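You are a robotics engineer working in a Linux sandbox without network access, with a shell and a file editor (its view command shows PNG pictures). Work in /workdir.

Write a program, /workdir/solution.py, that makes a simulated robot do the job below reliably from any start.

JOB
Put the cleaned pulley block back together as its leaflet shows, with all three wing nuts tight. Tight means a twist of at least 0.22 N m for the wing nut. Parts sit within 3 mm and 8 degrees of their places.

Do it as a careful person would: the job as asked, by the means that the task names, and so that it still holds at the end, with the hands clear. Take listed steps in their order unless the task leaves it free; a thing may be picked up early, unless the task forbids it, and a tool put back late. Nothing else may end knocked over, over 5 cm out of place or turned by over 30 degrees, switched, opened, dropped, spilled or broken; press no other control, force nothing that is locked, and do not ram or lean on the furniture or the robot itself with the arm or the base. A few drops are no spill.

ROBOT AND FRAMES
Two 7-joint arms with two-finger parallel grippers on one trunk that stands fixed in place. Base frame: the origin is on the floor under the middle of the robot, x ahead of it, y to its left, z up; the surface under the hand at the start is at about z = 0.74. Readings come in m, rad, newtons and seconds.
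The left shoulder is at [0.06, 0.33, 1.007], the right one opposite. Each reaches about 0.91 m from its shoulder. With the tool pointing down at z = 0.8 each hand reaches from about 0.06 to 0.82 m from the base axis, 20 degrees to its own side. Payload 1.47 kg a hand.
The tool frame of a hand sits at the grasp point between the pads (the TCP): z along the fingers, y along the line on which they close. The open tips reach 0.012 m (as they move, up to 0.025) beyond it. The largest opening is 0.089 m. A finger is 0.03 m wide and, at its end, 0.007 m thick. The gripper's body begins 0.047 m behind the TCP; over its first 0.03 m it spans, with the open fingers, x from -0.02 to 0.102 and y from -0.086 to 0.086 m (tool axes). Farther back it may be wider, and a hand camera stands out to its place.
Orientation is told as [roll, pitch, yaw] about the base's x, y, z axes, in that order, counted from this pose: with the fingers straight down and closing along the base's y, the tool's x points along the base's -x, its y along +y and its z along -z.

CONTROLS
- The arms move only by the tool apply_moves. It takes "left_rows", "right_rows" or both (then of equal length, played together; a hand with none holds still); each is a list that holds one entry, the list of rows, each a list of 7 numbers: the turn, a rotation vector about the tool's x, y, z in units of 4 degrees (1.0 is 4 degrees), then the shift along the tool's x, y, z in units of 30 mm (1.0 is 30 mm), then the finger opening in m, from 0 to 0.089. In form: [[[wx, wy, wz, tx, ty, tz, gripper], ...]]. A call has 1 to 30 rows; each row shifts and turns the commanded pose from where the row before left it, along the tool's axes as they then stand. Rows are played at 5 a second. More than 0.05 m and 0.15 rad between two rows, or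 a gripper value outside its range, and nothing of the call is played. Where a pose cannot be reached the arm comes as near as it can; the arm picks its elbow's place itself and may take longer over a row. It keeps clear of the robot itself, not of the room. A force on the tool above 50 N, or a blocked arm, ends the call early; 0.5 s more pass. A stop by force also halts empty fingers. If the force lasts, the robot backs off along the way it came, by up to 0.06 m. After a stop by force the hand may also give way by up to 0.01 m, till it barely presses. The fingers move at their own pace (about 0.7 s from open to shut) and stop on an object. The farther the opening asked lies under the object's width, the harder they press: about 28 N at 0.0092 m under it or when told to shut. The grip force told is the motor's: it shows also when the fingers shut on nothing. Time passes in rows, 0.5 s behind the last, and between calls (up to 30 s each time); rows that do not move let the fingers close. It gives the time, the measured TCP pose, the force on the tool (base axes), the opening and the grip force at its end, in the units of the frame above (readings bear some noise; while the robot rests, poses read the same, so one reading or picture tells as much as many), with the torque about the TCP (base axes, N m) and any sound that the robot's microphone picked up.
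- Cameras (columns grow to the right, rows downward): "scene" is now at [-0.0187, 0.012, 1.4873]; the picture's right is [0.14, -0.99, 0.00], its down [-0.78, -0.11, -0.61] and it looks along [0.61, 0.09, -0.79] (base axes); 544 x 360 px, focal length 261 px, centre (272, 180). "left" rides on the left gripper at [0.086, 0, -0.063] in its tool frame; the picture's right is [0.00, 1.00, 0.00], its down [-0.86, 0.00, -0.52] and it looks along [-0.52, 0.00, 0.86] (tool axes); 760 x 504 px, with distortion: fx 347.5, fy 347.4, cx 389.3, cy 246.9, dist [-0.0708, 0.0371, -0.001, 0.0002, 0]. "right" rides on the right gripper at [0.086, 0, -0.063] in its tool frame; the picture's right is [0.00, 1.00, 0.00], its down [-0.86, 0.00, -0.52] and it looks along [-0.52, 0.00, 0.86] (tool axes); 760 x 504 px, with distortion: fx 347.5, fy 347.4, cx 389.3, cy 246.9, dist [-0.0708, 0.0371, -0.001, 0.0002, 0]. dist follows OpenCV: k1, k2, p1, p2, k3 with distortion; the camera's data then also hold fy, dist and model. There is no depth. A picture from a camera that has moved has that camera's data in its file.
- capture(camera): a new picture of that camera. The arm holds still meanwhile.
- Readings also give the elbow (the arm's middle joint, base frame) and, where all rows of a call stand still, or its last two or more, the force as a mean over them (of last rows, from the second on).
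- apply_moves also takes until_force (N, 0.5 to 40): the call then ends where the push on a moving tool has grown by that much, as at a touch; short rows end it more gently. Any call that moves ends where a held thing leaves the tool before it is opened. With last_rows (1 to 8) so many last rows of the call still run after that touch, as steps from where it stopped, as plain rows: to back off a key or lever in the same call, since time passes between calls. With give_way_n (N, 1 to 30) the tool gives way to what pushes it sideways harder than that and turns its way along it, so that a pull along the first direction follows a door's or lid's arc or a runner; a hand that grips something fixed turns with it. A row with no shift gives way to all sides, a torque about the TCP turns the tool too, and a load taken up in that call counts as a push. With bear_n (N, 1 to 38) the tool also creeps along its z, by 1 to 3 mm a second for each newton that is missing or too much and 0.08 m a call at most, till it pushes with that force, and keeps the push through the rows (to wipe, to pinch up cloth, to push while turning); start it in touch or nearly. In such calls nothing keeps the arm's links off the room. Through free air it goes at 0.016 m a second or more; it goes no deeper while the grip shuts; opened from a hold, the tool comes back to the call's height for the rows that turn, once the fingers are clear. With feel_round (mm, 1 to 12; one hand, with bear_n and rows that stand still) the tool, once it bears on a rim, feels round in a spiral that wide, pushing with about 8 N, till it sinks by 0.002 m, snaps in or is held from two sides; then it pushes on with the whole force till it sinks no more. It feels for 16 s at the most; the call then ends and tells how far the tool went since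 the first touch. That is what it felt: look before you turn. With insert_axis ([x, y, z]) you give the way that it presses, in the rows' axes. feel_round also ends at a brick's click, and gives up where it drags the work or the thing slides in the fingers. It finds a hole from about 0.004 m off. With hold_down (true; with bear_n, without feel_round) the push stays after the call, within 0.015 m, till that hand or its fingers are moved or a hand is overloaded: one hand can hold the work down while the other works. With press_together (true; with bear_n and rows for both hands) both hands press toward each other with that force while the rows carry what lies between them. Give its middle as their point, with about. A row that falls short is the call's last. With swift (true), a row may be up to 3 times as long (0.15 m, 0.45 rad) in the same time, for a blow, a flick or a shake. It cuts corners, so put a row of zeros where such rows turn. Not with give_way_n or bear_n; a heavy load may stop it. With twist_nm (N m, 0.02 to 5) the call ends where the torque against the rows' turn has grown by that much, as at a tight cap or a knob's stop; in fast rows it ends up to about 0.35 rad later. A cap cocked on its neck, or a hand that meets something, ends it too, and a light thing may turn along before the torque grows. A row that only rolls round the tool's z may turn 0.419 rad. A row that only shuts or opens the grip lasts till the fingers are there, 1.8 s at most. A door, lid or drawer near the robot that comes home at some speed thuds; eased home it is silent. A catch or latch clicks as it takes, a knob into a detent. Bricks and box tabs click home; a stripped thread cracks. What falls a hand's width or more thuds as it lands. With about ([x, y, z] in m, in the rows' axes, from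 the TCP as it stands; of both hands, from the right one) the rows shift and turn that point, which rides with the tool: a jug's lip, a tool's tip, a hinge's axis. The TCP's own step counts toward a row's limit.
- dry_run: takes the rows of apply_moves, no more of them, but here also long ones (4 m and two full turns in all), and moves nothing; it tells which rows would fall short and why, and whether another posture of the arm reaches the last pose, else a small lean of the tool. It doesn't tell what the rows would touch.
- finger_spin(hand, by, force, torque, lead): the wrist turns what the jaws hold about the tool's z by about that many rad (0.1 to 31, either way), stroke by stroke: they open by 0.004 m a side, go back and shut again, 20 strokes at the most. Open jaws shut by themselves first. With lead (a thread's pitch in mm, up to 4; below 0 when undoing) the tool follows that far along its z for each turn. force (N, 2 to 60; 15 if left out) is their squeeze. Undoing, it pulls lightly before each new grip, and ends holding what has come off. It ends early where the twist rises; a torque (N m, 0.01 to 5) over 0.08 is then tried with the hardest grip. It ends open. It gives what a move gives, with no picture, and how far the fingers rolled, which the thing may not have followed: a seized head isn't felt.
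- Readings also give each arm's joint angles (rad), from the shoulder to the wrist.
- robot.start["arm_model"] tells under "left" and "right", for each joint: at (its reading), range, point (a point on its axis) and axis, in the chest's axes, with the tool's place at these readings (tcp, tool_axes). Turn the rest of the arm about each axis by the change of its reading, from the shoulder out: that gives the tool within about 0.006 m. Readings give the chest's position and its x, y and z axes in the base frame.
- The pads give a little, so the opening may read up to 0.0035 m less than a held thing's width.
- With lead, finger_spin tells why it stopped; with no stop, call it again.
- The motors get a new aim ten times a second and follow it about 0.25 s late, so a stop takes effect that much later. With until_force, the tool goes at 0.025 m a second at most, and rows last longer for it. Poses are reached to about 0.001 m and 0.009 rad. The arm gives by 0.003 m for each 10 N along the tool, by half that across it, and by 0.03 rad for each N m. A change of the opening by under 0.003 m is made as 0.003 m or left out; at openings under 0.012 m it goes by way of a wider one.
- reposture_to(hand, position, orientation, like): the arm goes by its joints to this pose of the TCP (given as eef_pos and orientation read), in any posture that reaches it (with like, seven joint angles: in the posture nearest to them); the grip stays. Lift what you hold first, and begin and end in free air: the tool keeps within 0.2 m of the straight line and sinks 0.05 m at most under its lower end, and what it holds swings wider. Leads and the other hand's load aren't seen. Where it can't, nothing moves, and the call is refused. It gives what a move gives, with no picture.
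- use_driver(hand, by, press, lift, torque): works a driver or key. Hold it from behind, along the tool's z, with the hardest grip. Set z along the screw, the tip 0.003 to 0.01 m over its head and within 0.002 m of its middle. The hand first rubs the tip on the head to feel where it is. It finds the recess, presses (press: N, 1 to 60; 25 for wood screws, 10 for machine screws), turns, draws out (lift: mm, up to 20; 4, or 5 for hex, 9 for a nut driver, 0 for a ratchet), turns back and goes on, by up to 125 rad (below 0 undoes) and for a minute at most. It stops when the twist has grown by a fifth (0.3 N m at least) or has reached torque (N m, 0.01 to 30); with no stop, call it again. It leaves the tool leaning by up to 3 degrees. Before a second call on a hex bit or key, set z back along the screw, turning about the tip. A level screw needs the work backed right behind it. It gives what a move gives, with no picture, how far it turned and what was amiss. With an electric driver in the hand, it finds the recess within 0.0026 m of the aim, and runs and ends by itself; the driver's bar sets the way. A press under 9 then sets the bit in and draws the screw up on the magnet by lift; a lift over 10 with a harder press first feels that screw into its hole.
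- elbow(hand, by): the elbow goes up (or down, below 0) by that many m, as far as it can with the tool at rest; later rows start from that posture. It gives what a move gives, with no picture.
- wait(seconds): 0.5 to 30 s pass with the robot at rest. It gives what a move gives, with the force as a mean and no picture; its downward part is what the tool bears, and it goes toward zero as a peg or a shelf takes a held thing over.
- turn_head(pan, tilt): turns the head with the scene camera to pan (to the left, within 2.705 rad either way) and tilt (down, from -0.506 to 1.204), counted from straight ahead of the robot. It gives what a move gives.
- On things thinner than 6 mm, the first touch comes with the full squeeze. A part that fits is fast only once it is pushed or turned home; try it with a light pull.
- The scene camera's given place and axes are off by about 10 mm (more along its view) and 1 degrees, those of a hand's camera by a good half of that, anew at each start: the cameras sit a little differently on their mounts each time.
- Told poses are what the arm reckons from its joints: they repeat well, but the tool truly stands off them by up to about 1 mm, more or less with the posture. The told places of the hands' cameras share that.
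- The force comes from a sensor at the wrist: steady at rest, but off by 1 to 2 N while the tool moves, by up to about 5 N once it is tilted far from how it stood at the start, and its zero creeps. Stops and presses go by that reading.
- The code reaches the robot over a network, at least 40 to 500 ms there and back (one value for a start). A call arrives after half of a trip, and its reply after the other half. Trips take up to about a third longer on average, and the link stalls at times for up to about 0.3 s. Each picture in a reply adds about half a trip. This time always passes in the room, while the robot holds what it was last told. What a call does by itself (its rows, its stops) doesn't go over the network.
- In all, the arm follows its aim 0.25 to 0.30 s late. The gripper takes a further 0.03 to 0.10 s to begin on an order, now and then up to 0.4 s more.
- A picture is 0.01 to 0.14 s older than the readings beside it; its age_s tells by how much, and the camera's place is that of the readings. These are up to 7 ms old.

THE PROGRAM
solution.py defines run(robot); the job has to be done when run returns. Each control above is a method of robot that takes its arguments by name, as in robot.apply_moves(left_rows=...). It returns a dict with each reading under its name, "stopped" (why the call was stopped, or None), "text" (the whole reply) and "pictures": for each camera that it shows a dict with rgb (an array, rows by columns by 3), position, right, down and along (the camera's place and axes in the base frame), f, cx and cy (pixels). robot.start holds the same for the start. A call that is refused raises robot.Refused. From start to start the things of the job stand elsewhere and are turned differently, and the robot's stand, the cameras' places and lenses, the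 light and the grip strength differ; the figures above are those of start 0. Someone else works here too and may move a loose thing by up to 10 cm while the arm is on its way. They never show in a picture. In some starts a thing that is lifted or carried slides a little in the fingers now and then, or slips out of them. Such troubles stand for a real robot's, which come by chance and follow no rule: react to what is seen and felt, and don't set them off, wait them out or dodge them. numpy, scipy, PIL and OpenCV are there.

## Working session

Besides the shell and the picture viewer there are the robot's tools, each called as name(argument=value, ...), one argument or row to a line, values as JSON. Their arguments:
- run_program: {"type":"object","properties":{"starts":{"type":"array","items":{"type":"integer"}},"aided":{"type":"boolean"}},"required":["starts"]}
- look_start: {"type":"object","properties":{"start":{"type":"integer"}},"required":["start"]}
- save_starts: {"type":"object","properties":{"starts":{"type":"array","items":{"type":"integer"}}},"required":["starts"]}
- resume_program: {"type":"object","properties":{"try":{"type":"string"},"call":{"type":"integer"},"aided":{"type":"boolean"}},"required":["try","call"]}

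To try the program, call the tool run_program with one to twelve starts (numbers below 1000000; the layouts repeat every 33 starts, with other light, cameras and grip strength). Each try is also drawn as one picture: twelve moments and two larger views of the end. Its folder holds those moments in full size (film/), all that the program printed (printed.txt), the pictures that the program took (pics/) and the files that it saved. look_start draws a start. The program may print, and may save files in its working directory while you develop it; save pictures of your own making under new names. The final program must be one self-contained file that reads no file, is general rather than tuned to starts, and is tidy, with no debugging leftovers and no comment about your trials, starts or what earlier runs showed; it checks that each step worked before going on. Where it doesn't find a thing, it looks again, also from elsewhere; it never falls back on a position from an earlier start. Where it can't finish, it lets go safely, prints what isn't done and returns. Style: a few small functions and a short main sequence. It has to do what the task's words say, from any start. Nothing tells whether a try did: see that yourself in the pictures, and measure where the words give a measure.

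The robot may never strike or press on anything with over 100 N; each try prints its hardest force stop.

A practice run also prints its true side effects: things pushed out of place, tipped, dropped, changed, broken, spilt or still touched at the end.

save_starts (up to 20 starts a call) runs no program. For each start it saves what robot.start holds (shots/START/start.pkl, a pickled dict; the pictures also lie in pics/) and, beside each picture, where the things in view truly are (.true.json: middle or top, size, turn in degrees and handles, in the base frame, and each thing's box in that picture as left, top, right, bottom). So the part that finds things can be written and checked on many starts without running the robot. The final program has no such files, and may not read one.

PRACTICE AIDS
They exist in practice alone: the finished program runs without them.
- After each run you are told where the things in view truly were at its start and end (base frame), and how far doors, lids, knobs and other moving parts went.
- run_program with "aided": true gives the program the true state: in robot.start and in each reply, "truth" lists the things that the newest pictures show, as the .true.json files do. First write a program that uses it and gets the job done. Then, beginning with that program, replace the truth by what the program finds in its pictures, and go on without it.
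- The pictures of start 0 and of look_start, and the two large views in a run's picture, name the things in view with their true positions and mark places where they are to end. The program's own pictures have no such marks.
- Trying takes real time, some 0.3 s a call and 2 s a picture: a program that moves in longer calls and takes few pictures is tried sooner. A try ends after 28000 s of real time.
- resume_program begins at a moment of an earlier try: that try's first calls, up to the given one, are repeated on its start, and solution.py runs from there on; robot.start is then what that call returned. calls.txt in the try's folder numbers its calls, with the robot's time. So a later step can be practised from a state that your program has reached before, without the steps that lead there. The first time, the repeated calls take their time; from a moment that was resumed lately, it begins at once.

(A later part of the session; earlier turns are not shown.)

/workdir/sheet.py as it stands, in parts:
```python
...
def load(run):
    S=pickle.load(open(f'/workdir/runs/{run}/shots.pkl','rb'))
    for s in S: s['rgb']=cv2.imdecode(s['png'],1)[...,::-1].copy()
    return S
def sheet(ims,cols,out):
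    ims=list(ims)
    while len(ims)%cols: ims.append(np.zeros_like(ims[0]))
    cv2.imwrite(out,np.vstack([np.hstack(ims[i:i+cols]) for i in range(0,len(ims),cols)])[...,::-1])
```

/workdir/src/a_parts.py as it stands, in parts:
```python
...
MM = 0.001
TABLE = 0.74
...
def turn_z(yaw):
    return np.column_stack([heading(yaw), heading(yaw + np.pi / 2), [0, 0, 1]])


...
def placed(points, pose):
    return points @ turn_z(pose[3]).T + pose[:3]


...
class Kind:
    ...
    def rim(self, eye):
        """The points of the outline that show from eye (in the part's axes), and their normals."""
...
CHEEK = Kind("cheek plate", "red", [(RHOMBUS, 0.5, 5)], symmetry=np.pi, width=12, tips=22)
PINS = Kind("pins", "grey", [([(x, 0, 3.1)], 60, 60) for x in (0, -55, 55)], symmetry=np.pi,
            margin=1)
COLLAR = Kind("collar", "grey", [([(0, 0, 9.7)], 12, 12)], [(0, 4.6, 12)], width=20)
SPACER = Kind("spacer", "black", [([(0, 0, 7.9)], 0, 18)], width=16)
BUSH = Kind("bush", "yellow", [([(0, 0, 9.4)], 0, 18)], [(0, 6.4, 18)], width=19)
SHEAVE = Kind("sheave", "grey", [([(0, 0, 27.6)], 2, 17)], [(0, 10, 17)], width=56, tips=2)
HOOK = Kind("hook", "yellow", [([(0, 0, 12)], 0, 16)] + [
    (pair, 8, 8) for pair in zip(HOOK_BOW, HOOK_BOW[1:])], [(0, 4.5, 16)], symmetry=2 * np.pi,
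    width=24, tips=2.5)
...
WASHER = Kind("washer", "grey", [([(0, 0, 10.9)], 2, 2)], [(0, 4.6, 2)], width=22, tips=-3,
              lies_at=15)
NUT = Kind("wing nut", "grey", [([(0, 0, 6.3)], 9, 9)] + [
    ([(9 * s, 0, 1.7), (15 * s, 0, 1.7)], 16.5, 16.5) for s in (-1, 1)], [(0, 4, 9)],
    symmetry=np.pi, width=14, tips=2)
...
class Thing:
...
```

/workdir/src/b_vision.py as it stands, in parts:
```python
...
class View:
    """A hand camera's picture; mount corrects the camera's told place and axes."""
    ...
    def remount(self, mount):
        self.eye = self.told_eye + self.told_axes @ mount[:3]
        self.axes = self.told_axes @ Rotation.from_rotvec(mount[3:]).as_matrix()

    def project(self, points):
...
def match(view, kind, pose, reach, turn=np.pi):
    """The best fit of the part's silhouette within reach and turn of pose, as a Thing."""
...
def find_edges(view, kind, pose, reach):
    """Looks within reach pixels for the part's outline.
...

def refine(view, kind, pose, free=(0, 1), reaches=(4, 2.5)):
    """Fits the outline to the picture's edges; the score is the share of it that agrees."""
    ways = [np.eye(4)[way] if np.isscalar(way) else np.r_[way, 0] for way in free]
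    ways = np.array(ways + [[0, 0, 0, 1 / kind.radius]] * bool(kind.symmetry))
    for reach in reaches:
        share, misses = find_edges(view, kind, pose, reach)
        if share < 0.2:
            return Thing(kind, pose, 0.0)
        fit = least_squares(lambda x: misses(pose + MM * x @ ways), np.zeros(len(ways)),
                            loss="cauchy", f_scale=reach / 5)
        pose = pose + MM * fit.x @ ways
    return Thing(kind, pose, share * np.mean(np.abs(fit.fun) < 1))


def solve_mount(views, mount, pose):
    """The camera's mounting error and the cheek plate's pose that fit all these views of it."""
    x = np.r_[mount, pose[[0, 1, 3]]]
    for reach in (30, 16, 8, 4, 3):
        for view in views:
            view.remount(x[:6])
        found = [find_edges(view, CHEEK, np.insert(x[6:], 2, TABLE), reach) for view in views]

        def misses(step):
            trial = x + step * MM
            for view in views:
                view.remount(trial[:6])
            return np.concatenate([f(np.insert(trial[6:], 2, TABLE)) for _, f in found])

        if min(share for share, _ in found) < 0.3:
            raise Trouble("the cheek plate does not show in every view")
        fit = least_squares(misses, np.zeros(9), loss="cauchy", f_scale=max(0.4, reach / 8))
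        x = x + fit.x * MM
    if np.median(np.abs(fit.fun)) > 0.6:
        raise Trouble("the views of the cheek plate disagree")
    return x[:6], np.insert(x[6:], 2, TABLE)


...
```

```bash
cd /workdir && cat dev.py && cat sheet.py && cat solution.py && cat tdet.py && cat cal0.py
```

```text
import numpy as np, os, pickle, cv2
from scipy.spatial.transform import Rotation as Rot
R0=np.diag([-1.,1,-1])
def pose(r,h): return np.array(r[h+'_eef_pos']), Rot.from_euler('xyz',r[h+'_orientation']).as_matrix()@R0
def ori(roll,pitch,yaw): return Rot.from_euler('xyz',[roll,pitch,yaw],degrees=True).as_matrix()@R0
def rows_to(p,R,p1,R1,g,step=0.04,turn=0.14):
    rv=Rot.from_matrix(R.T@R1).as_rotvec()
    n=int(max(1,np.ceil(np.linalg.norm(p1-p)/step),np.ceil(np.linalg.norm(rv)/turn)))
    rows=[];dR=Rot.from_rotvec(rv/n).as_matrix()
    for i in range(n):
        rows.append([*(rv/n/np.radians(4)),*(R.T@(p1-p)/n/0.03),g]);R=R@dR
    return [[float(x) for x in r] for r in rows]
class Dev:
    def __init__(s,robot):
        s.robot=robot;s.r=robot.start;s.shots=[];s.log=open('log.txt','w')
    def go(s,h,p1,R1,g=0.089,still=0,step=0.04,**kw):
        p,R=pose(s.r,h)
        rows=rows_to(p,R,np.array(p1,float),R1,g,step)+[[0,0,0,0,0,0,g]]*still
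        while rows:
            s.r=s.robot.apply_moves(**{h+'_rows':[rows[:30]]},**kw);rows=rows[30:]
        p,R=pose(s.r,h)
        s.say('go',h,np.round(p1,4),'err',np.round((p-p1)*1e3,1),np.round(Rot.from_matrix(R@R1.T).as_rotvec()*1e3),'F',s.r[h+'_force'],'M',s.r[h+'_moment'],'w',s.r[h+'_grip_width'],s.r[h+'_grip_force'],'q',s.r[h+'_joint angles'],s.r['stopped'],s.r['time_s'])
        return s.r
    def say(s,*a): print(*a,file=s.log,flush=True)
    def snap(s,h,tag=''):
        c=s.robot.capture(camera=h);pic=dict(c['pictures'][h]);pic['png']=cv2.imencode('.png',pic.pop('rgb')[...,::-1])[1]
        pic.update(tag=tag,hand=h,read={k:v for k,v in s.r.items() if k not in('pictures','truth')},truth=c.get('truth'))
        s.shots.append(pic);pickle.dump(s.shots,open('shots.pkl','wb'));return pic
def turn_to(d,h,p1,yaw0,yaw1,g=0.089,still=2):
    p,_=pose(d.r,h);n=int(max(1,np.ceil(abs(yaw1-yaw0)/90)))
    for i in range(1,n+1):
        d.go(h,p+(np.array(p1)-p)*i/n,ori(0,0,yaw0+(yaw1-yaw0)*i/n),g,still=still if i==n else 0)
import pickle,cv2,numpy as np,sys
def load(run):
    S=pickle.load(open(f'/workdir/runs/{run}/shots.pkl','rb'))
    for s in S: s['rgb']=cv2.imdecode(s['png'],1)[...,::-1].copy()
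    return S
def sheet(ims,cols,out):
    ims=list(ims)
    while len(ims)%cols: ims.append(np.zeros_like(ims[0]))
    cv2.imwrite(out,np.vstack([np.hstack(ims[i:i+cols]) for i in range(0,len(ims),cols)])[...,::-1])
import sys; sys.path.insert(0,'/workdir')
from dev import *
def run(robot):
    d=Dev(robot)
    d.go('right',[0.35,-0.40,1.0],ori(0,0,-30))
    cp,cR=pose(d.r,'left');rng=np.random.default_rng(0)
    def mv(wps,still=0,**kw):
        nonlocal cp,cR
        rows=[]
        for p,R in wps: rows+=rows_to(cp,cR,p,R,0.089);cp,cR=p,R
        d.r=robot.apply_moves(left_rows=[rows+[[0]*6+[0.089]]*still],**kw)
        p,R=pose(d.r,'left');return np.r_[(p-cp)*1e3,Rot.from_matrix(R@cR.T).as_rotvec()*1e3]
    np.set_printoptions(precision=1,suppress=True,linewidth=200)
    for i in range(8):
        p=np.array([0.33,0.05,0.86])+rng.uniform(-.04,.04,3);R=ori(0,0,90+rng.uniform(-30,30))
        a=mv([(p,R)],2)
        b=mv([(p+[0,0,0.004],R),(p,R)],1)
        Rw=R@Rot.from_rotvec([0,0,0.04]).as_matrix()
        c=mv([(p+[0,0,0.004],Rw),(p,R)],1)
        Rw=R@Rot.from_rotvec([0,0,0.1]).as_matrix()
        e=mv([(p+[0,0,0.01],Rw),(p,R)],1)
        d.say(a,b,c,e)
import pickle,json,time,sys,collections
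exec(open('src/a_parts.py').read()+open('src/b_vision.py').read())
from dev import pose as tpose
xs=np.arange(0.15,1.0,0.002);ys=np.arange(-0.6,0.75,0.002)
NM={'red pinned cheek plate':CHEEK,'grooved sheave':SHEAVE,'brass bush':BUSH,'tall black spacer':SPACER,'short silver collar':COLLAR,'yellow hook':HOOK,'grey middle plate':MIDDLE,'red cover plate':COVER,'wide washer':WASHER,'wing nut':NUT}
st=collections.defaultdict(list);t0=time.time();wh=[]
for s in range(33):
    d=pickle.load(open(f'shots/{s}/start.pkl','rb'));T={}
    for c in('scene','left','right'):
        for t in json.load(open(f'shots/{s}/pics/000_{c}.true.json'))['things']: T[(t['name'],*t['centre'])]=t
    for h in('left','right'):
        v=View(d['pictures'][h],np.zeros(6));p,R=tpose(d,h)
        m=np.median(d['pictures'][h]['rgb'][:150].reshape(-1,3),0);wh.append(np.log(m[[0,2]]/m[1]))
        for sg in(1,-1):
            v.hide(p+np.array([[x,sg*y,z] for x in(-.024,.024) for y,z in((.036,.02),(.06,.02),(.036,-.04),(.1,-.04))])@R.T)
        flat,clear=v.from_above(xs,ys,0.752);th=recognise(v,flat,xs,ys)
        for t in th:
            c=placed(np.array([0.034 if t.kind in(HOOK,MIDDLE) else 0,0,0]),t.pose)
            near=min(T.values(),key=lambda q:apart(q['centre'],c));dd=apart(near['centre'],c)
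            ang=np.degrees(np.arctan(apart(c,v.eye)/(v.eye[2]-.75)))
            if dd<0.025 and NM[near['name']] is t.kind: st[t.kind.name].append((t.score,dd))
            elif t.kind is NUT and dd>0.025: st['nut?'].append((t.score,0))
            else: print(s,h,'WRONG',t.kind.name,t.pose[:2].round(3),round(t.score,2),near['name'] if dd<0.025 else '-','ang',int(ang))
        for q in T.values():
            c=np.array(q['centre']);r=q['size'][0]/2+0.005
            uv=v.project(c+np.array([[r,r,0],[-r,r,0],[r,-r,0],[-r,-r,0],[0,0,0]]));ok=map_coordinates(v.clear,uv.T[::-1],order=0).min()>0
            ang=np.degrees(np.arctan(apart(c,v.eye)/(v.eye[2]-.75)))
            if ok and ang<48 and not any(apart(t.pose,c)<0.06 and t.kind is NM[q['name']] for t in th): print(s,h,'MISS',q['name'],c,'ang',int(ang))
for k,v in st.items(): v=np.array(v);print(k,len(v),np.percentile(v[:,0],[0,10,50,90]).round(2),v[:,1].max().round(3))
print((time.time()-t0)/66,np.min(wh,0),np.max(wh,0))
from sheet import *;from cam import *
from scipy.optimize import least_squares
from scipy.ndimage import map_coordinates
S=load('006_start0');V=[View(s) for s in S[:11]]
def outline(g,n=120):
    L,re,W,rm=g
    cs=np.array([[L,0],[0,W-rm],[-L,0],[0,-(W-rm)]]);rs=np.array([re,rm,re,rm])
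    th=np.linspace(0,2*np.pi,720,endpoint=False);N=np.stack([np.cos(th),np.sin(th)],1)
    k=np.argmax(N@cs.T+rs,1);P=cs[k]+N*rs[k,None]
    P=np.vstack([P,P[:1]]);d=np.r_[0,np.cumsum(np.linalg.norm(np.diff(P,axis=0),axis=1))]
    t=np.linspace(0,d[-1],n,endpoint=False)
    f=lambda t:np.stack([np.interp(t%d[-1],d,P[:,i]) for i in (0,1)],1)
    T=f(t+2e-4)-f(t-2e-4);T/=np.linalg.norm(T,axis=1)[:,None]
    return f(t),np.stack([T[:,1],-T[:,0]],1)
def red(v):
    wood=np.median(v.img.reshape(-1,3),0);n=v.img/wood;return n[...,0]-n[...,1]
RD=[red(v) for v in V]
def pts(x,v):
    P,N=outline(x[12:16]);c,s=np.cos(x[11]),np.sin(x[11]);R=np.array([[c,-s],[s,c]])
    P=P@R.T+x[9:11];N=N@R.T
    z=np.where(((v.C0[:2]-P)*N).sum(1)>0,0.7405,0.745)
    return np.c_[P,z],np.c_[N,0*z]
x=np.r_[np.zeros(9),0.574,-0.028,np.radians(8),0.055,0.014,0.03,0.012]
for it,rng in enumerate((25,15,8,4,3,3)):
    obs=[]
    for v,rd in zip(V,RD):
        v.set(x[:9]);P,N=pts(x,v);uv=v.proj(P);T=v.proj(P+1e-4*np.c_[-N[:,1],N[:,0],N[:,2]])-uv;n=np.c_[T[:,1],-T[:,0]];n/=np.linalg.norm(n,axis=1)[:,None]
        n*=np.sign(((v.proj(P+1e-4*N)-uv)*n).sum(1))[:,None]
        t=np.arange(-rng-2,rng+2.01,0.25);q=uv[:,None]+t[None,:,None]*n[:,None]
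        pr=map_coordinates(cv2.GaussianBlur(rd,(0,0),0.8),[q[...,1],q[...,0]],order=3,mode='nearest');g=pr[:,:-8]-pr[:,8:];k=g.argmax(1);e=uv+t[k+4,None]*n
        ok=(g.max(1)>0.12)&(uv>3).all(1)&(uv<[757,501]).all(1)
        obs.append((e,n,ok))
    free=[0,1,2,3,4,5,9,10,11]+([12,13,14,15] if it>2 else [])
    def res(y,parts=False):
        xx=x.copy();xx[free]=y;o=[]
        for v,(e,n,ok) in zip(V,obs):
            v.set(xx[:9]);o.append(((v.proj(pts(xx,v)[0])-e)*n).sum(1)[ok])
        return o if parts else np.concatenate(o)
    r=least_squares(res,x[free],loss='cauchy',f_scale=max(0.4,rng/8),x_scale=1e-3,diff_step=None);x[free]=r.x
    print(np.round(x[:6]*1e3,2),x[6:9],np.round(x[9:]*1e3,2),np.median(abs(r.fun)),len(r.fun))
print([ (len(o),round(np.median(abs(o)),2)) for o in res(r.x,True)])
np.save('m0.npy',x[:6])
ims=[]
for v in V:
    v.set(x[:6]);im=np.clip(v.ortho(x[9:11],(0.07,0.012),1e-4,0.80,x[11]),0,255).astype(np.uint8)
    for a in (-0.055,0,0.055): cv2.circle(im,(int(round(700+a*1e4)),120),40,(0,255,0),1)
    ims.append(np.hstack([im[:,30:270],im[:,580:820],im[:,1130:1370]]))
sheet(ims[:10],2,'v/a.png')
```

View /workdir/start0/pics/000_scene.png

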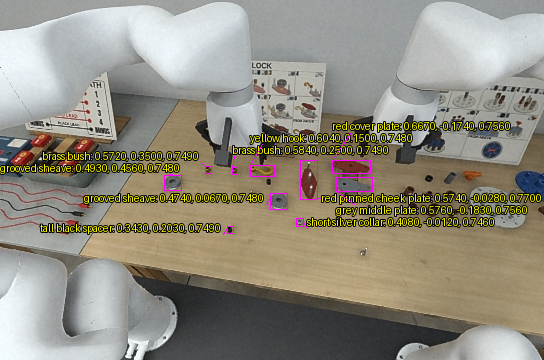

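View /workdir/start0/pics/000_left.png

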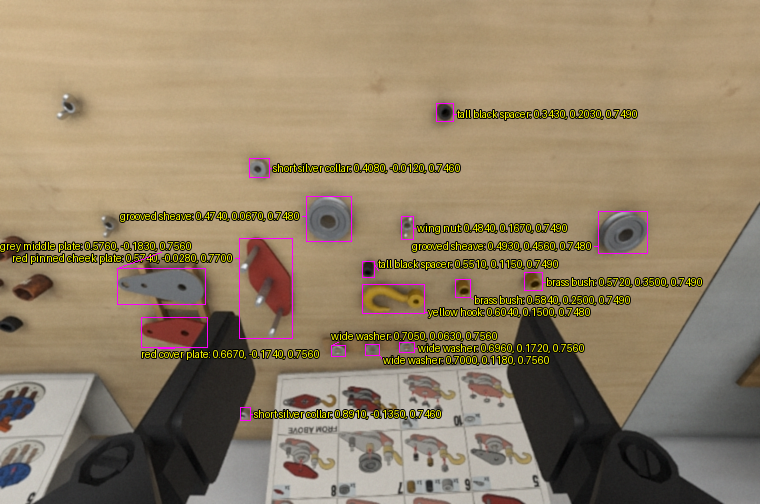

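```bash
cd /workdir && cat tab2.py; cat ov.py; ls runs/006_start0 runs/006_start0/pics; cat shots/0/pics/000_scene.true.json | head -c 2500
```

```text
import json,pickle,numpy as np,collections
for s in range(33):
    th={}
    for c in ('scene','left','right'):
        for t in json.load(open(f'shots/{s}/pics/000_{c}.true.json'))['things']:
            th[(t['name'],tuple(t['centre']))]=t
    out=[]
    for t in th.values():
        x,y,_=t['centre'];d=np.hypot(x-.06,abs(y)-.33)
        if d>0.68: out.append(f"{t['name'].split()[-2]} {t['name'].split()[-1]} ({x},{y}) {d:.3f}")
    P=np.array([t['centre'][:2] for t in th.values() if 'washer' not in t['name']]);D=np.linalg.norm(P[:,None]-P[None],axis=2)+np.eye(len(P))
    print(s,'mind %.3f'%D.min(),'; '.join(out))
from sheet import *;from cam import *
import pickle,sys
def top(s):
    d=pickle.load(open(f'shots/{s}/start.pkl','rb'))
    L,R=View(d['pictures']['left']),View(d['pictures']['right'])
    a=L.ortho((0.58,0.08),(0.62,0.38),0.0016,0.745,-np.pi/2);b=R.ortho((0.58,0.08),(0.62,0.38),0.0016,0.745,-np.pi/2)
    ym=(d['left_eef_pos'][1]+d['right_eef_pos'][1])/2;k=int((0.08+0.62-ym)/0.0016)
    im=np.clip(np.hstack([a[:,:k],b[:,k:]]),0,255).astype(np.uint8)
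    cv2.putText(im,str(s),(5,460),0,1,(0,255,0),2)
    for sy in (0.33,-0.33): cv2.circle(im,(int((0.7-sy)/0.0016),int((0.96-0.06)/0.0016)),int(0.715/0.0016),(0,255,0),1)
    return im
sheet([top(int(s)) for s in sys.argv[1:]],2,'v/a.png')
runs/006_start0:
calls.txt
film
film.png
log.txt
pics
printed.txt
shots.pkl
solution.py

runs/006_start0/pics:
000_left.json
000_left.png
000_right.json
000_right.png
000_scene.json
000_scene.png
005_left.json
005_left.png
007_left.json
007_left.png
010_left.json
010_left.png
012_left.json
012_left.png
015_left.json
015_left.png
017_left.json
017_left.png
020_left.json
020_left.png
022_left.json
022_left.png
026_left.json
026_left.png
029_left.json
029_left.png
031_left.json
031_left.png
035_left.json
035_left.png
037_left.json
037_left.png
040_left.json
040_left.png
042_left.json
042_left.png
044_left.json
044_left.png
047_left.json
047_left.png
049_left.json
049_left.png
052_left.json
052_left.png
055_left.json
055_left.png
057_left.json
057_left.png
059_left.json
059_left.png
062_left.json
062_left.png
066_left.json
066_left.png
068_left.json
068_left.png
095_left.json
095_left.png
098_left.json
098_left.png
100_left.json
100_left.png
102_left.json
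102_left.png
105_left.json
105_left.png
{"time_s": 0.0, "things": [{"name": "red pinned cheek plate", "centre": [0.574, -0.028, 0.77], "size": [0.138, 0.06, 0.06], "yaw": -172.0, "tilt": 0, "foot_top_z": [0.74, 0.8], "box": [300, 160, 317, 199]}, {"name": "grooved sheave", "centre": [0.493, 0.456, 0.748], "size": [0.056, 0.056, 0.017], "yaw": -153.0, "tilt": 0, "foot_top_z": [0.74, 0.757], "box": [164, 175, 181, 190]}, {"name": "brass bush", "centre": [0.572, 0.35, 0.749], "size": [0.019, 0.019, 0.018], "yaw": -41.0, "tilt": 0, "foot_top_z": [0.74, 0.758], "box": [205, 166, 211, 173]}, {"name": "tall black spacer", "centre": [0.343, 0.203, 0.749], "size": [0.016, 0.016, 0.018], "yaw": -127.0, "tilt": 0, "foot_top_z": [0.74, 0.758], "box": [227, 226, 233, 233]}, {"name": "short silver collar", "centre": [0.891, -0.135, 0.746], "size": [0.02, 0.02, 0.012], "yaw": 176.0, "tilt": 0, "foot_top_z": [0.74, 0.752]}, {"name": "grooved sheave", "centre": [0.474, 0.067, 0.748], "size": [0.056, 0.056, 0.017], "yaw": 86.0, "tilt": 0, "foot_top_z": [0.74, 0.757], "box": [270, 193, 287, 209]}, {"name": "brass bush", "centre": [0.584, 0.25, 0.749], "size": [0.019, 0.019, 0.018], "yaw": -171.0, "tilt": 0, "foot_top_z": [0.74, 0.758], "box": [232, 167, 237, 174]}, {"name": "tall black spacer", "centre": [0.551, 0.115, 0.749], "size": [0.016, 0.016, 0.018], "yaw": -68.0, "tilt": 0, "foot_top_z": [0.74, 0.758]}, {"name": "short silver collar", "centre": [0.408, -0.012, 0.746], "size": [0.02, 0.02, 0.012], "yaw": -39.0, "tilt": 0, "foot_top_z": [0.74, 0.752], "box": [296, 218, 303, 226]}, {"name": "yellow hook", "centre": [0.604, 0.15, 0.748], "size": [0.091, 0.05, 0.016], "yaw": 93.0, "tilt": 0, "foot_top_z": [0.739, 0.756], "box": [250, 165, 274, 176]}, {"name": "grey middle plate", "centre":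 [0.576, -0.183, 0.756], "size": [0.123, 0.06, 0.004], "yaw": -93.0, "tilt": 0, "foot_top_z": [0.754, 0.758], "box": [336, 177, 372, 191]}, {"name": "red cover plate", "centre": [0.667, -0.174, 0.756], "size": [0.138, 0.06, 0.005], "yaw": -93.0, "tilt": 0, "foot_top_z": [0.754, 0.759], "box": [332, 160, 370, 173]}, {"name": "wide washer", "centre": [0.696, 0.172, 0.756], "size": [0.022, 0.022, 0.002], "yaw": -85.0, "tilt": 0, "foot_top_z": [0.755, 0.757]}, {"name": "wide washer", "centre": [0.7, 0.118, 0.756], "size": [0.022, 0.022, 0.002], "yaw": -85.0, "tilt": 0, "foot_top_z": [0.755, 0.757]}, {"name": "wide washer", "centre": [0.705, 0.063, 0.756], "size": [0.022, 0.022, 0.002], "yaw": -85.0, "tilt": 0, "foot_top_z": [0.755
```

```bash
cd /workdir && cat > t3.py <<'EOF'
from sheet import *
S=load('006_start0')
ims=[S[i]['rgb'] for i in (0,5,11,13,15,17,21,23,25,27)]
ims=[cv2.resize(i,None,fx=0.66,fy=0.66,interpolation=cv2.INTER_AREA) for i in ims[:9]]
sheet(ims,3,'v/a.png')
for i,s in enumerate(S): print(i,s['tag'],np.round(s['position'],4),s['read']['left_orientation'],s['read']['left_grip_width'])
print(S[0].keys(), S[0]['right'],S[0]['down'],S[0]['along'])
EOF
python3 t3.py
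```

```text
0 plate [ 0.5239 -0.0282  0.933 ] [0.0, 0.0, 0.002] 0.0888
1 plate [ 0.5495 -0.0703  0.9334] [0.002, 0.0, 1.04] 0.0888
2 plate [ 0.5993 -0.0714  0.9337] [0.002, 0.001, 2.094] 0.0888
3 plate [ 0.6252 -0.028   0.9329] [-0.002, 0.002, -3.142] 0.0888
4 plate [0.5988 0.0159 0.9337] [-0.004, 0.002, -2.096] 0.0888
5 plate [0.5494 0.0165 0.9329] [-0.002, -0.009, -1.042] 0.0888
6 plate [ 0.5732 -0.0268  0.8932] [0.0, 0.003, -1.429] 0.0888
7 plate [0.5636 0.0575 0.8933] [0.002, 0.002, -1.436] 0.0888
8 plate [ 0.5743 -0.0279  0.8931] [-0.002, 0.0, 1.716] 0.0888
9 plate [ 0.5863 -0.1128  0.893 ] [-0.002, 0.0, 1.71] 0.0888
10 plate [ 0.5938 -0.1664  0.8634] [0.002, -0.002, 1.709] 0.0888
11 sheave [0.4738 0.0673 0.863 ] [0.004, 0.002, 1.566] 0.0888
12 sheave [ 0.4738 -0.0188  0.8627] [-0.003, -0.002, 1.571] 0.0888
13 nut [0.485  0.1672 0.8528] [0.004, -0.002, 1.571] 0.0888
14 nut [0.484  0.0812 0.8528] [-0.002, 0.0, 1.571] 0.0888
15 hook [0.6049 0.1509 0.8631] [-0.002, 0.0, 1.571] 0.0888
16 hook [0.6035 0.0642 0.8631] [-0.002, 0.0, 1.569] 0.0888
17 bush [0.5848 0.2501 0.853 ] [0.007, -0.002, 1.572] 0.0888
18 bush [0.5848 0.1648 0.8533] [-0.002, 0.0, 1.572] 0.0888
19 spacer [0.3433 0.2031 0.8534] [0.0, 0.003, 1.572] 0.0888
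20 spacer [0.3437 0.1176 0.853 ] [0.0, 0.002, 1.572] 0.0888
21 collar [ 0.4087 -0.0118  0.8536] [0.0, 0.002, 1.572] 0.0888
22 collar [ 0.408  -0.098   0.8521] [0.002, -0.005, 1.567] 0.0888
23 washer [0.6501 0.1177 0.8631] [0.0, -0.005, 0.347] 0.0888
24 washer [0.619  0.0886 0.8635] [0.002, 0.005, 0.347] 0.0888
25 fingers [ 0.3296 -0.0354  0.9131] [0.004, -0.001, 1.562] 0.06
26 fingers [ 0.3299 -0.0357  0.9132] [-0.005, -0.004, 1.571] 0.04
27 fingers [ 0.3319 -0.0365  0.9121] [0.003, -0.001, 1.574] 0.02
28 fingers [ 0.3301 -0.0358  0.9135] [-0.005, -0.002, 1.574] 0.01
29 fingers [ 0.3309 -0.0357  0.9135] [0.004, 0.0, 1.574] 0.0
dict_keys(['position', 'right', 'down', 'along', 'f', 'cx', 'cy', 'fy', 'dist', 'model', 'age_s', 'png', 'tag', 'hand', 'read', 'truth', 'rgb']) [-2.1e-03  1.0e+00 -9.0e-04] [0.8557 0.0022 0.5174] [ 5.174e-01  3.000e-04 -8.557e-01]
```

View /workdir/v/a.png

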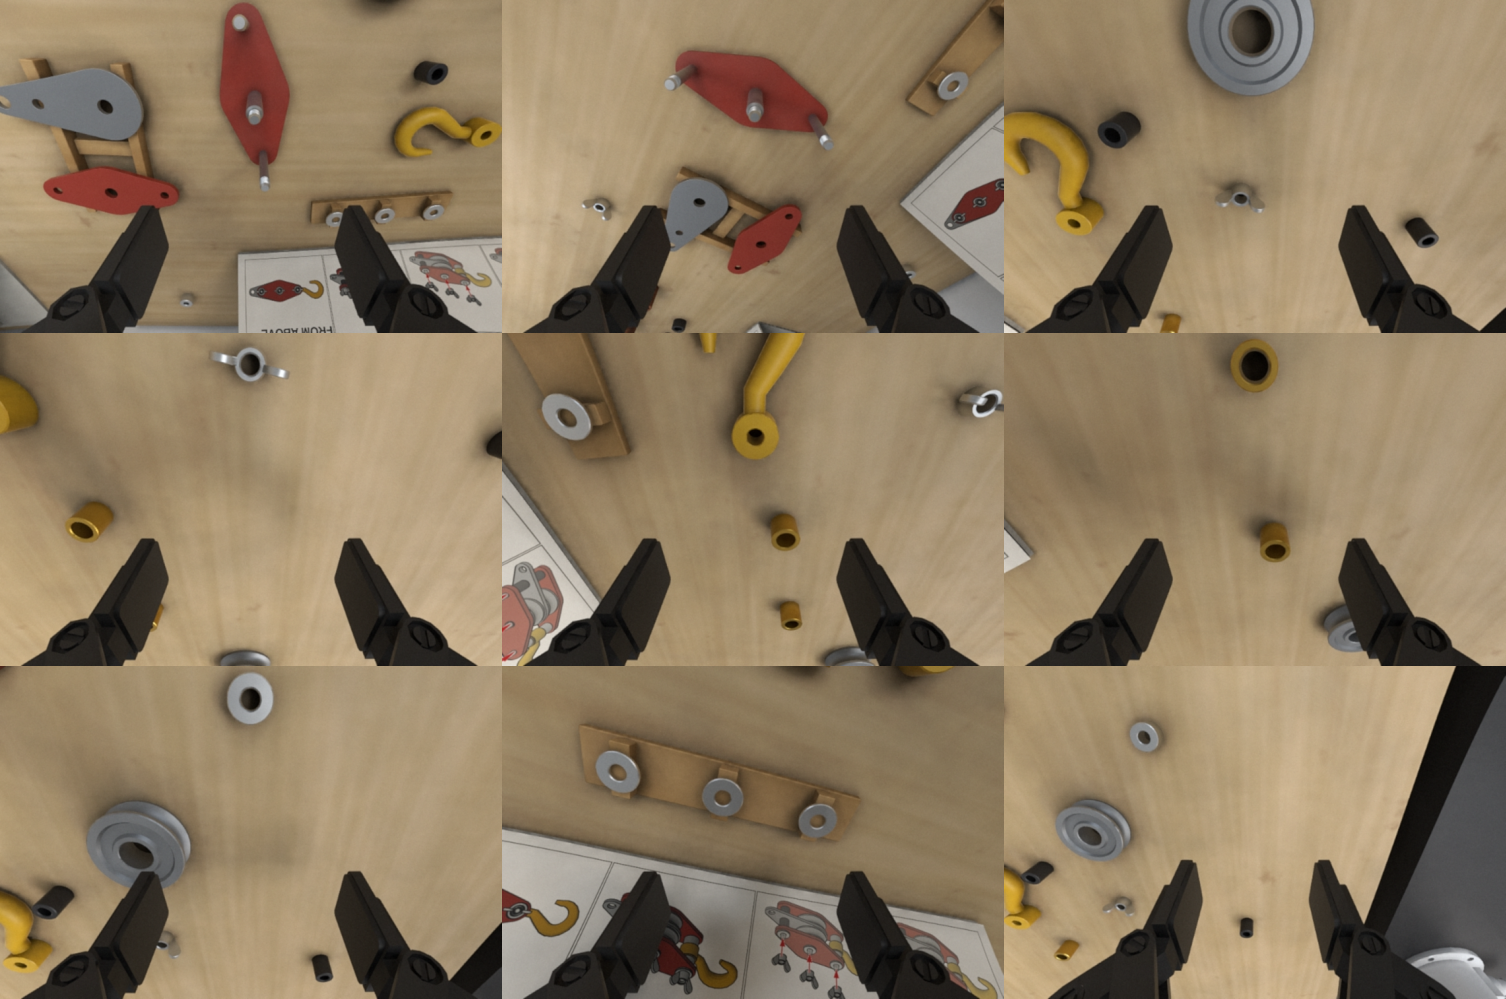

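```bash
cd /workdir && python3 - <<'EOF'
s=open('src/b_vision.py').read()
a=s.index('def refine(');b=s.index('def solve_mount')
s=s[:a]+'''def refine(views, kind, pose, free=2, reaches=(5, 2.5)):
    """Fits the outline to the edges in all views, by its yaw and its first free coordinates.

    The score is the share of the outline that agrees.
    """
    ways = np.diag([1, 1, 1, 1 / kind.radius])[[*range(free)] + [3] * bool(kind.symmetry)] * MM
    for reach in reaches:
        shares, misses = zip(*(find_edges(view, kind, pose, reach) for view in views))
        if min(shares) < 0.15:
            return Thing(kind, pose, 0.0)
        fit = least_squares(lambda x: np.concatenate([f(pose + x @ ways) for f in misses]),
                            np.zeros(len(ways)), loss="cauchy", f_scale=reach / 5)
        pose = pose + fit.x @ ways
    return Thing(kind, pose, np.mean(shares) * np.mean(np.abs(fit.fun) < 1))


'''+s[b:]
open('src/b_vision.py','w').write(s)
EOF
cat > t3.py <<'EOF'
from sheet import *
import time
exec(open('src/a_parts.py').read()+open('src/b_vision.py').read())
np.set_printoptions(precision=2,suppress=True,linewidth=200)
S=load('006_start0')
t0=time.time();V=[View(s,np.zeros(6)) for s in S[:25]];print('view',(time.time()-t0)/25)
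t0=time.time();m,p=solve_mount(V[:10],np.zeros(6),np.array([0.574,-0.028,TABLE,np.radians(8)]));print(m*1e3,p*1e3,time.time()-t0)
for v in V: v.remount(m)
def draw(v,t,sc=4,h=45):
    pts,_=t.kind.rim(turn_z(-t.pose[3])@(v.eye-t.pose[:3]));uv=v.project(placed(pts,t.pose));c=np.round(uv.mean(0)).astype(int)
    h=int(max(h,np.abs(uv-c).max()+8));sc=180/h
    im=cv2.warpAffine(v.rgb,np.array([[sc,0,-(c[0]-h)*sc],[0,sc,-(c[1]-h)*sc]]),(360,360),flags=cv2.INTER_CUBIC)
    for q in (uv-c+h)*sc: cv2.circle(im,tuple(np.round(q).astype(int)),1,(0,255,0),-1)
    return im
for v,s in zip(V,S): v.rgb=s['rgb']
ims=[]
for i,k,xy in((11,SHEAVE,(.474,.067)),(13,NUT,(.484,.167)),(15,HOOK,(.604,.184)),(17,BUSH,(.584,.25)),(19,SPACER,(.343,.203)),(21,COLLAR,(.408,-.012)),(23,WASHER,(.7,.118)),(21,WASHER,(.408,-.012)),(23,COLLAR,(.7,.118))):
    th=[]
    for v in V[i:i+2]:
        t0=time.time();a=match(v,k,np.r_[xy,k.lies_at,0],0.02);t1=time.time();b=refine([v],k,a.pose);th.append(b)
        print(k.name,a.pose*1e3,round(a.score,2),b.pose*1e3,round(b.score,2),'t %.2f %.2f'%(t1-t0,time.time()-t1))
    c=refine(V[i:i+2],k,th[0].pose,3,(8,4,2.5));print('   joint',c.pose*1e3,round(c.score,2))
    ims+=[draw(v,c) for v in V[i:i+2]]
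sheet(ims[:15],5,'v/a.png')
for v in V[:11]:
    a=refine([v],CHEEK,p);b=refine([v],CHEEK,p,3);c=refine([v],PINS,p);print((a.pose-p)*1e3,round(a.score,2),(b.pose-p)*1e3,(c.pose-p)*1e3,round(c.score,2))
EOF
python3 t3.py
```

```text
view 0.012538270950317383
[ 2.37  4.36 -7.66 10.13  6.29 -0.09] [574.63 -26.78 740.   146.1 ] 0.3150155544281006
sheave [474.92  68.84 740.     0.  ] 0.54 [474.82  68.   740.     0.  ] 0.93 t 0.00 0.01
sheave [474.92  67.92 740.     0.  ] 0.92 [474.86  67.79 740.     0.  ] 0.93 t 0.00 0.01
   joint [474.84  67.84 740.21   0.  ] 0.94
wing nut [ 484.56  167.56  740.   -240.  ] 0.84 [ 484.43  167.52  740.   -218.77] 0.44 t 0.08 0.01
wing nut [ 484.56  168.11  740.   -200.  ] 0.77 [ 484.7   168.41  740.   -238.58] 0.58 t 0.09 0.01
   joint [ 484.6   167.64  740.89 -208.66] 0.53
hook [  604.     185.2    740.   -1524.84] 0.38 [  604.     184.2    740.   -1535.25] 0.78 t 0.47 0.01
hook [  602.8    184.     740.   -1524.84] 0.88 [  603.42   184.2    740.   -1538.43] 0.58 t 0.47 0.01
   joint [  603.98   184.     740.47 -1546.07] 0.61
bush [584.  251.5 740.    0. ] 0.92 [583.92 251.27 740.     0.  ] 0.88 t 0.01 0.01
bush [584.  251.5 740.    0. ] 0.82 [584.09 251.52 740.     0.  ] 0.51 t 0.01 0.01
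   joint [583.95 251.27 740.23   0.  ] 0.68
spacer [344.5 204.  740.    0. ] 0.79 [344.06 203.86 740.     0.  ] 0.94 t 0.01 0.01
spacer [344. 204. 740.   0.] 0.96 [344.01 204.37 740.     0.  ] 1.0 t 0.01 0.00
   joint [344.06 203.89 740.85   0.  ] 0.91
collar [408.5 -11.  740.    0. ] 0.9 [408.5  -11.08 740.     0.  ] 0.91 t 0.01 0.01
collar [408.5 -11.  740.    0. ] 0.83 [408.31 -10.91 740.     0.  ] 0.88 t 0.01 0.01
   joint [408.47 -11.09 740.53   0.  ] 0.87
washer [701.5 118.5 755.    0. ] 0.92 [701.43 118.7  755.     0.  ] 0.95 t 0.01 0.01
washer [701.5 119.  755.    0. ] 0.88 [701.36 118.95 755.     0.  ] 1.0 t 0.01 0.01
   joint [701.   118.75 755.78   0.  ] 0.87
washer [408.5 -11.  755.    0. ] 0.72 [408.54 -11.06 755.     0.  ] 0.22 t 0.01 0.01
washer [408.5 -15.  755.    0. ] 0.77 [408.74 -13.69 755.     0.  ] 0.26 t 0.01 0.01
   joint [408.39 -11.02 749.34   0.  ] 0.37
collar [703.5 118.5 740.    0. ] 0.57 [703.68 118.58 740.     0.  ] 0.41 t 0.01 0.00
collar [705. 120. 740.   0.] 0.52 [704.95 120.17 740.     0.  ] 0.41 t 0.01 0.00
   joint [698.23 118.1  750.64   0.  ] 0.4
[-0.16 -0.11  0.    0.22] 0.97 [-0.11 -0.12 -0.48  0.2 ] [ 0.28 -0.12  0.    1.43] 0.63
[-0.02 -0.02  0.   -0.76] 0.96 [ 0.02  0.11 -0.7  -0.79] [ 0.25  0.57  0.   -1.66] 0.71
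[-0.14  0.05  0.    1.35] 0.96 [-0.22  0.15 -0.59  1.87] [-0.4   0.43  0.    1.46] 0.82
[0.22 0.08 0.   0.33] 0.98 [0.25 0.06 0.32 0.48] [-0.47  0.15  0.    3.34] 0.81
[ 0.1  -0.02  0.   -0.81] 0.96 [ 0.07 -0.07 -0.36 -1.02] [-0.1  -0.46  0.   -0.7 ] 0.79
[ 0.04  0.08  0.   -0.05] 0.95 [ 0.11 -0.06 -0.81  0.73] [ 0.07 -0.35  0.   -1.23] 0.73
[-0.01  0.05  0.   -0.61] 0.91 [-0.01  0.04 -0.07 -0.54] [ 0.3  -0.09  0.    1.65] 0.51
[ 0.2  -0.6   0.   -2.45] 0.76 [-0.12 -1.3  -1.53 -1.91] [ 0.2  -0.89  0.    2.77] 0.6
[-0.14 -0.14  0.    0.93] 0.9 [-0.13 -0.16  0.21  0.95] [-0.23  0.13  0.    1.53] 0.45
[-0.23  0.93  0.    5.95] 0.75 [-0.8   1.55 -1.58  3.73] [-0.49  1.12  0.   -0.66] 0.68
[-0.19  0.34  0.    2.32] 0.88 [-0.36  1.12 -0.89  1.42] [-0.72  1.73  0.    2.65] 0.52
```

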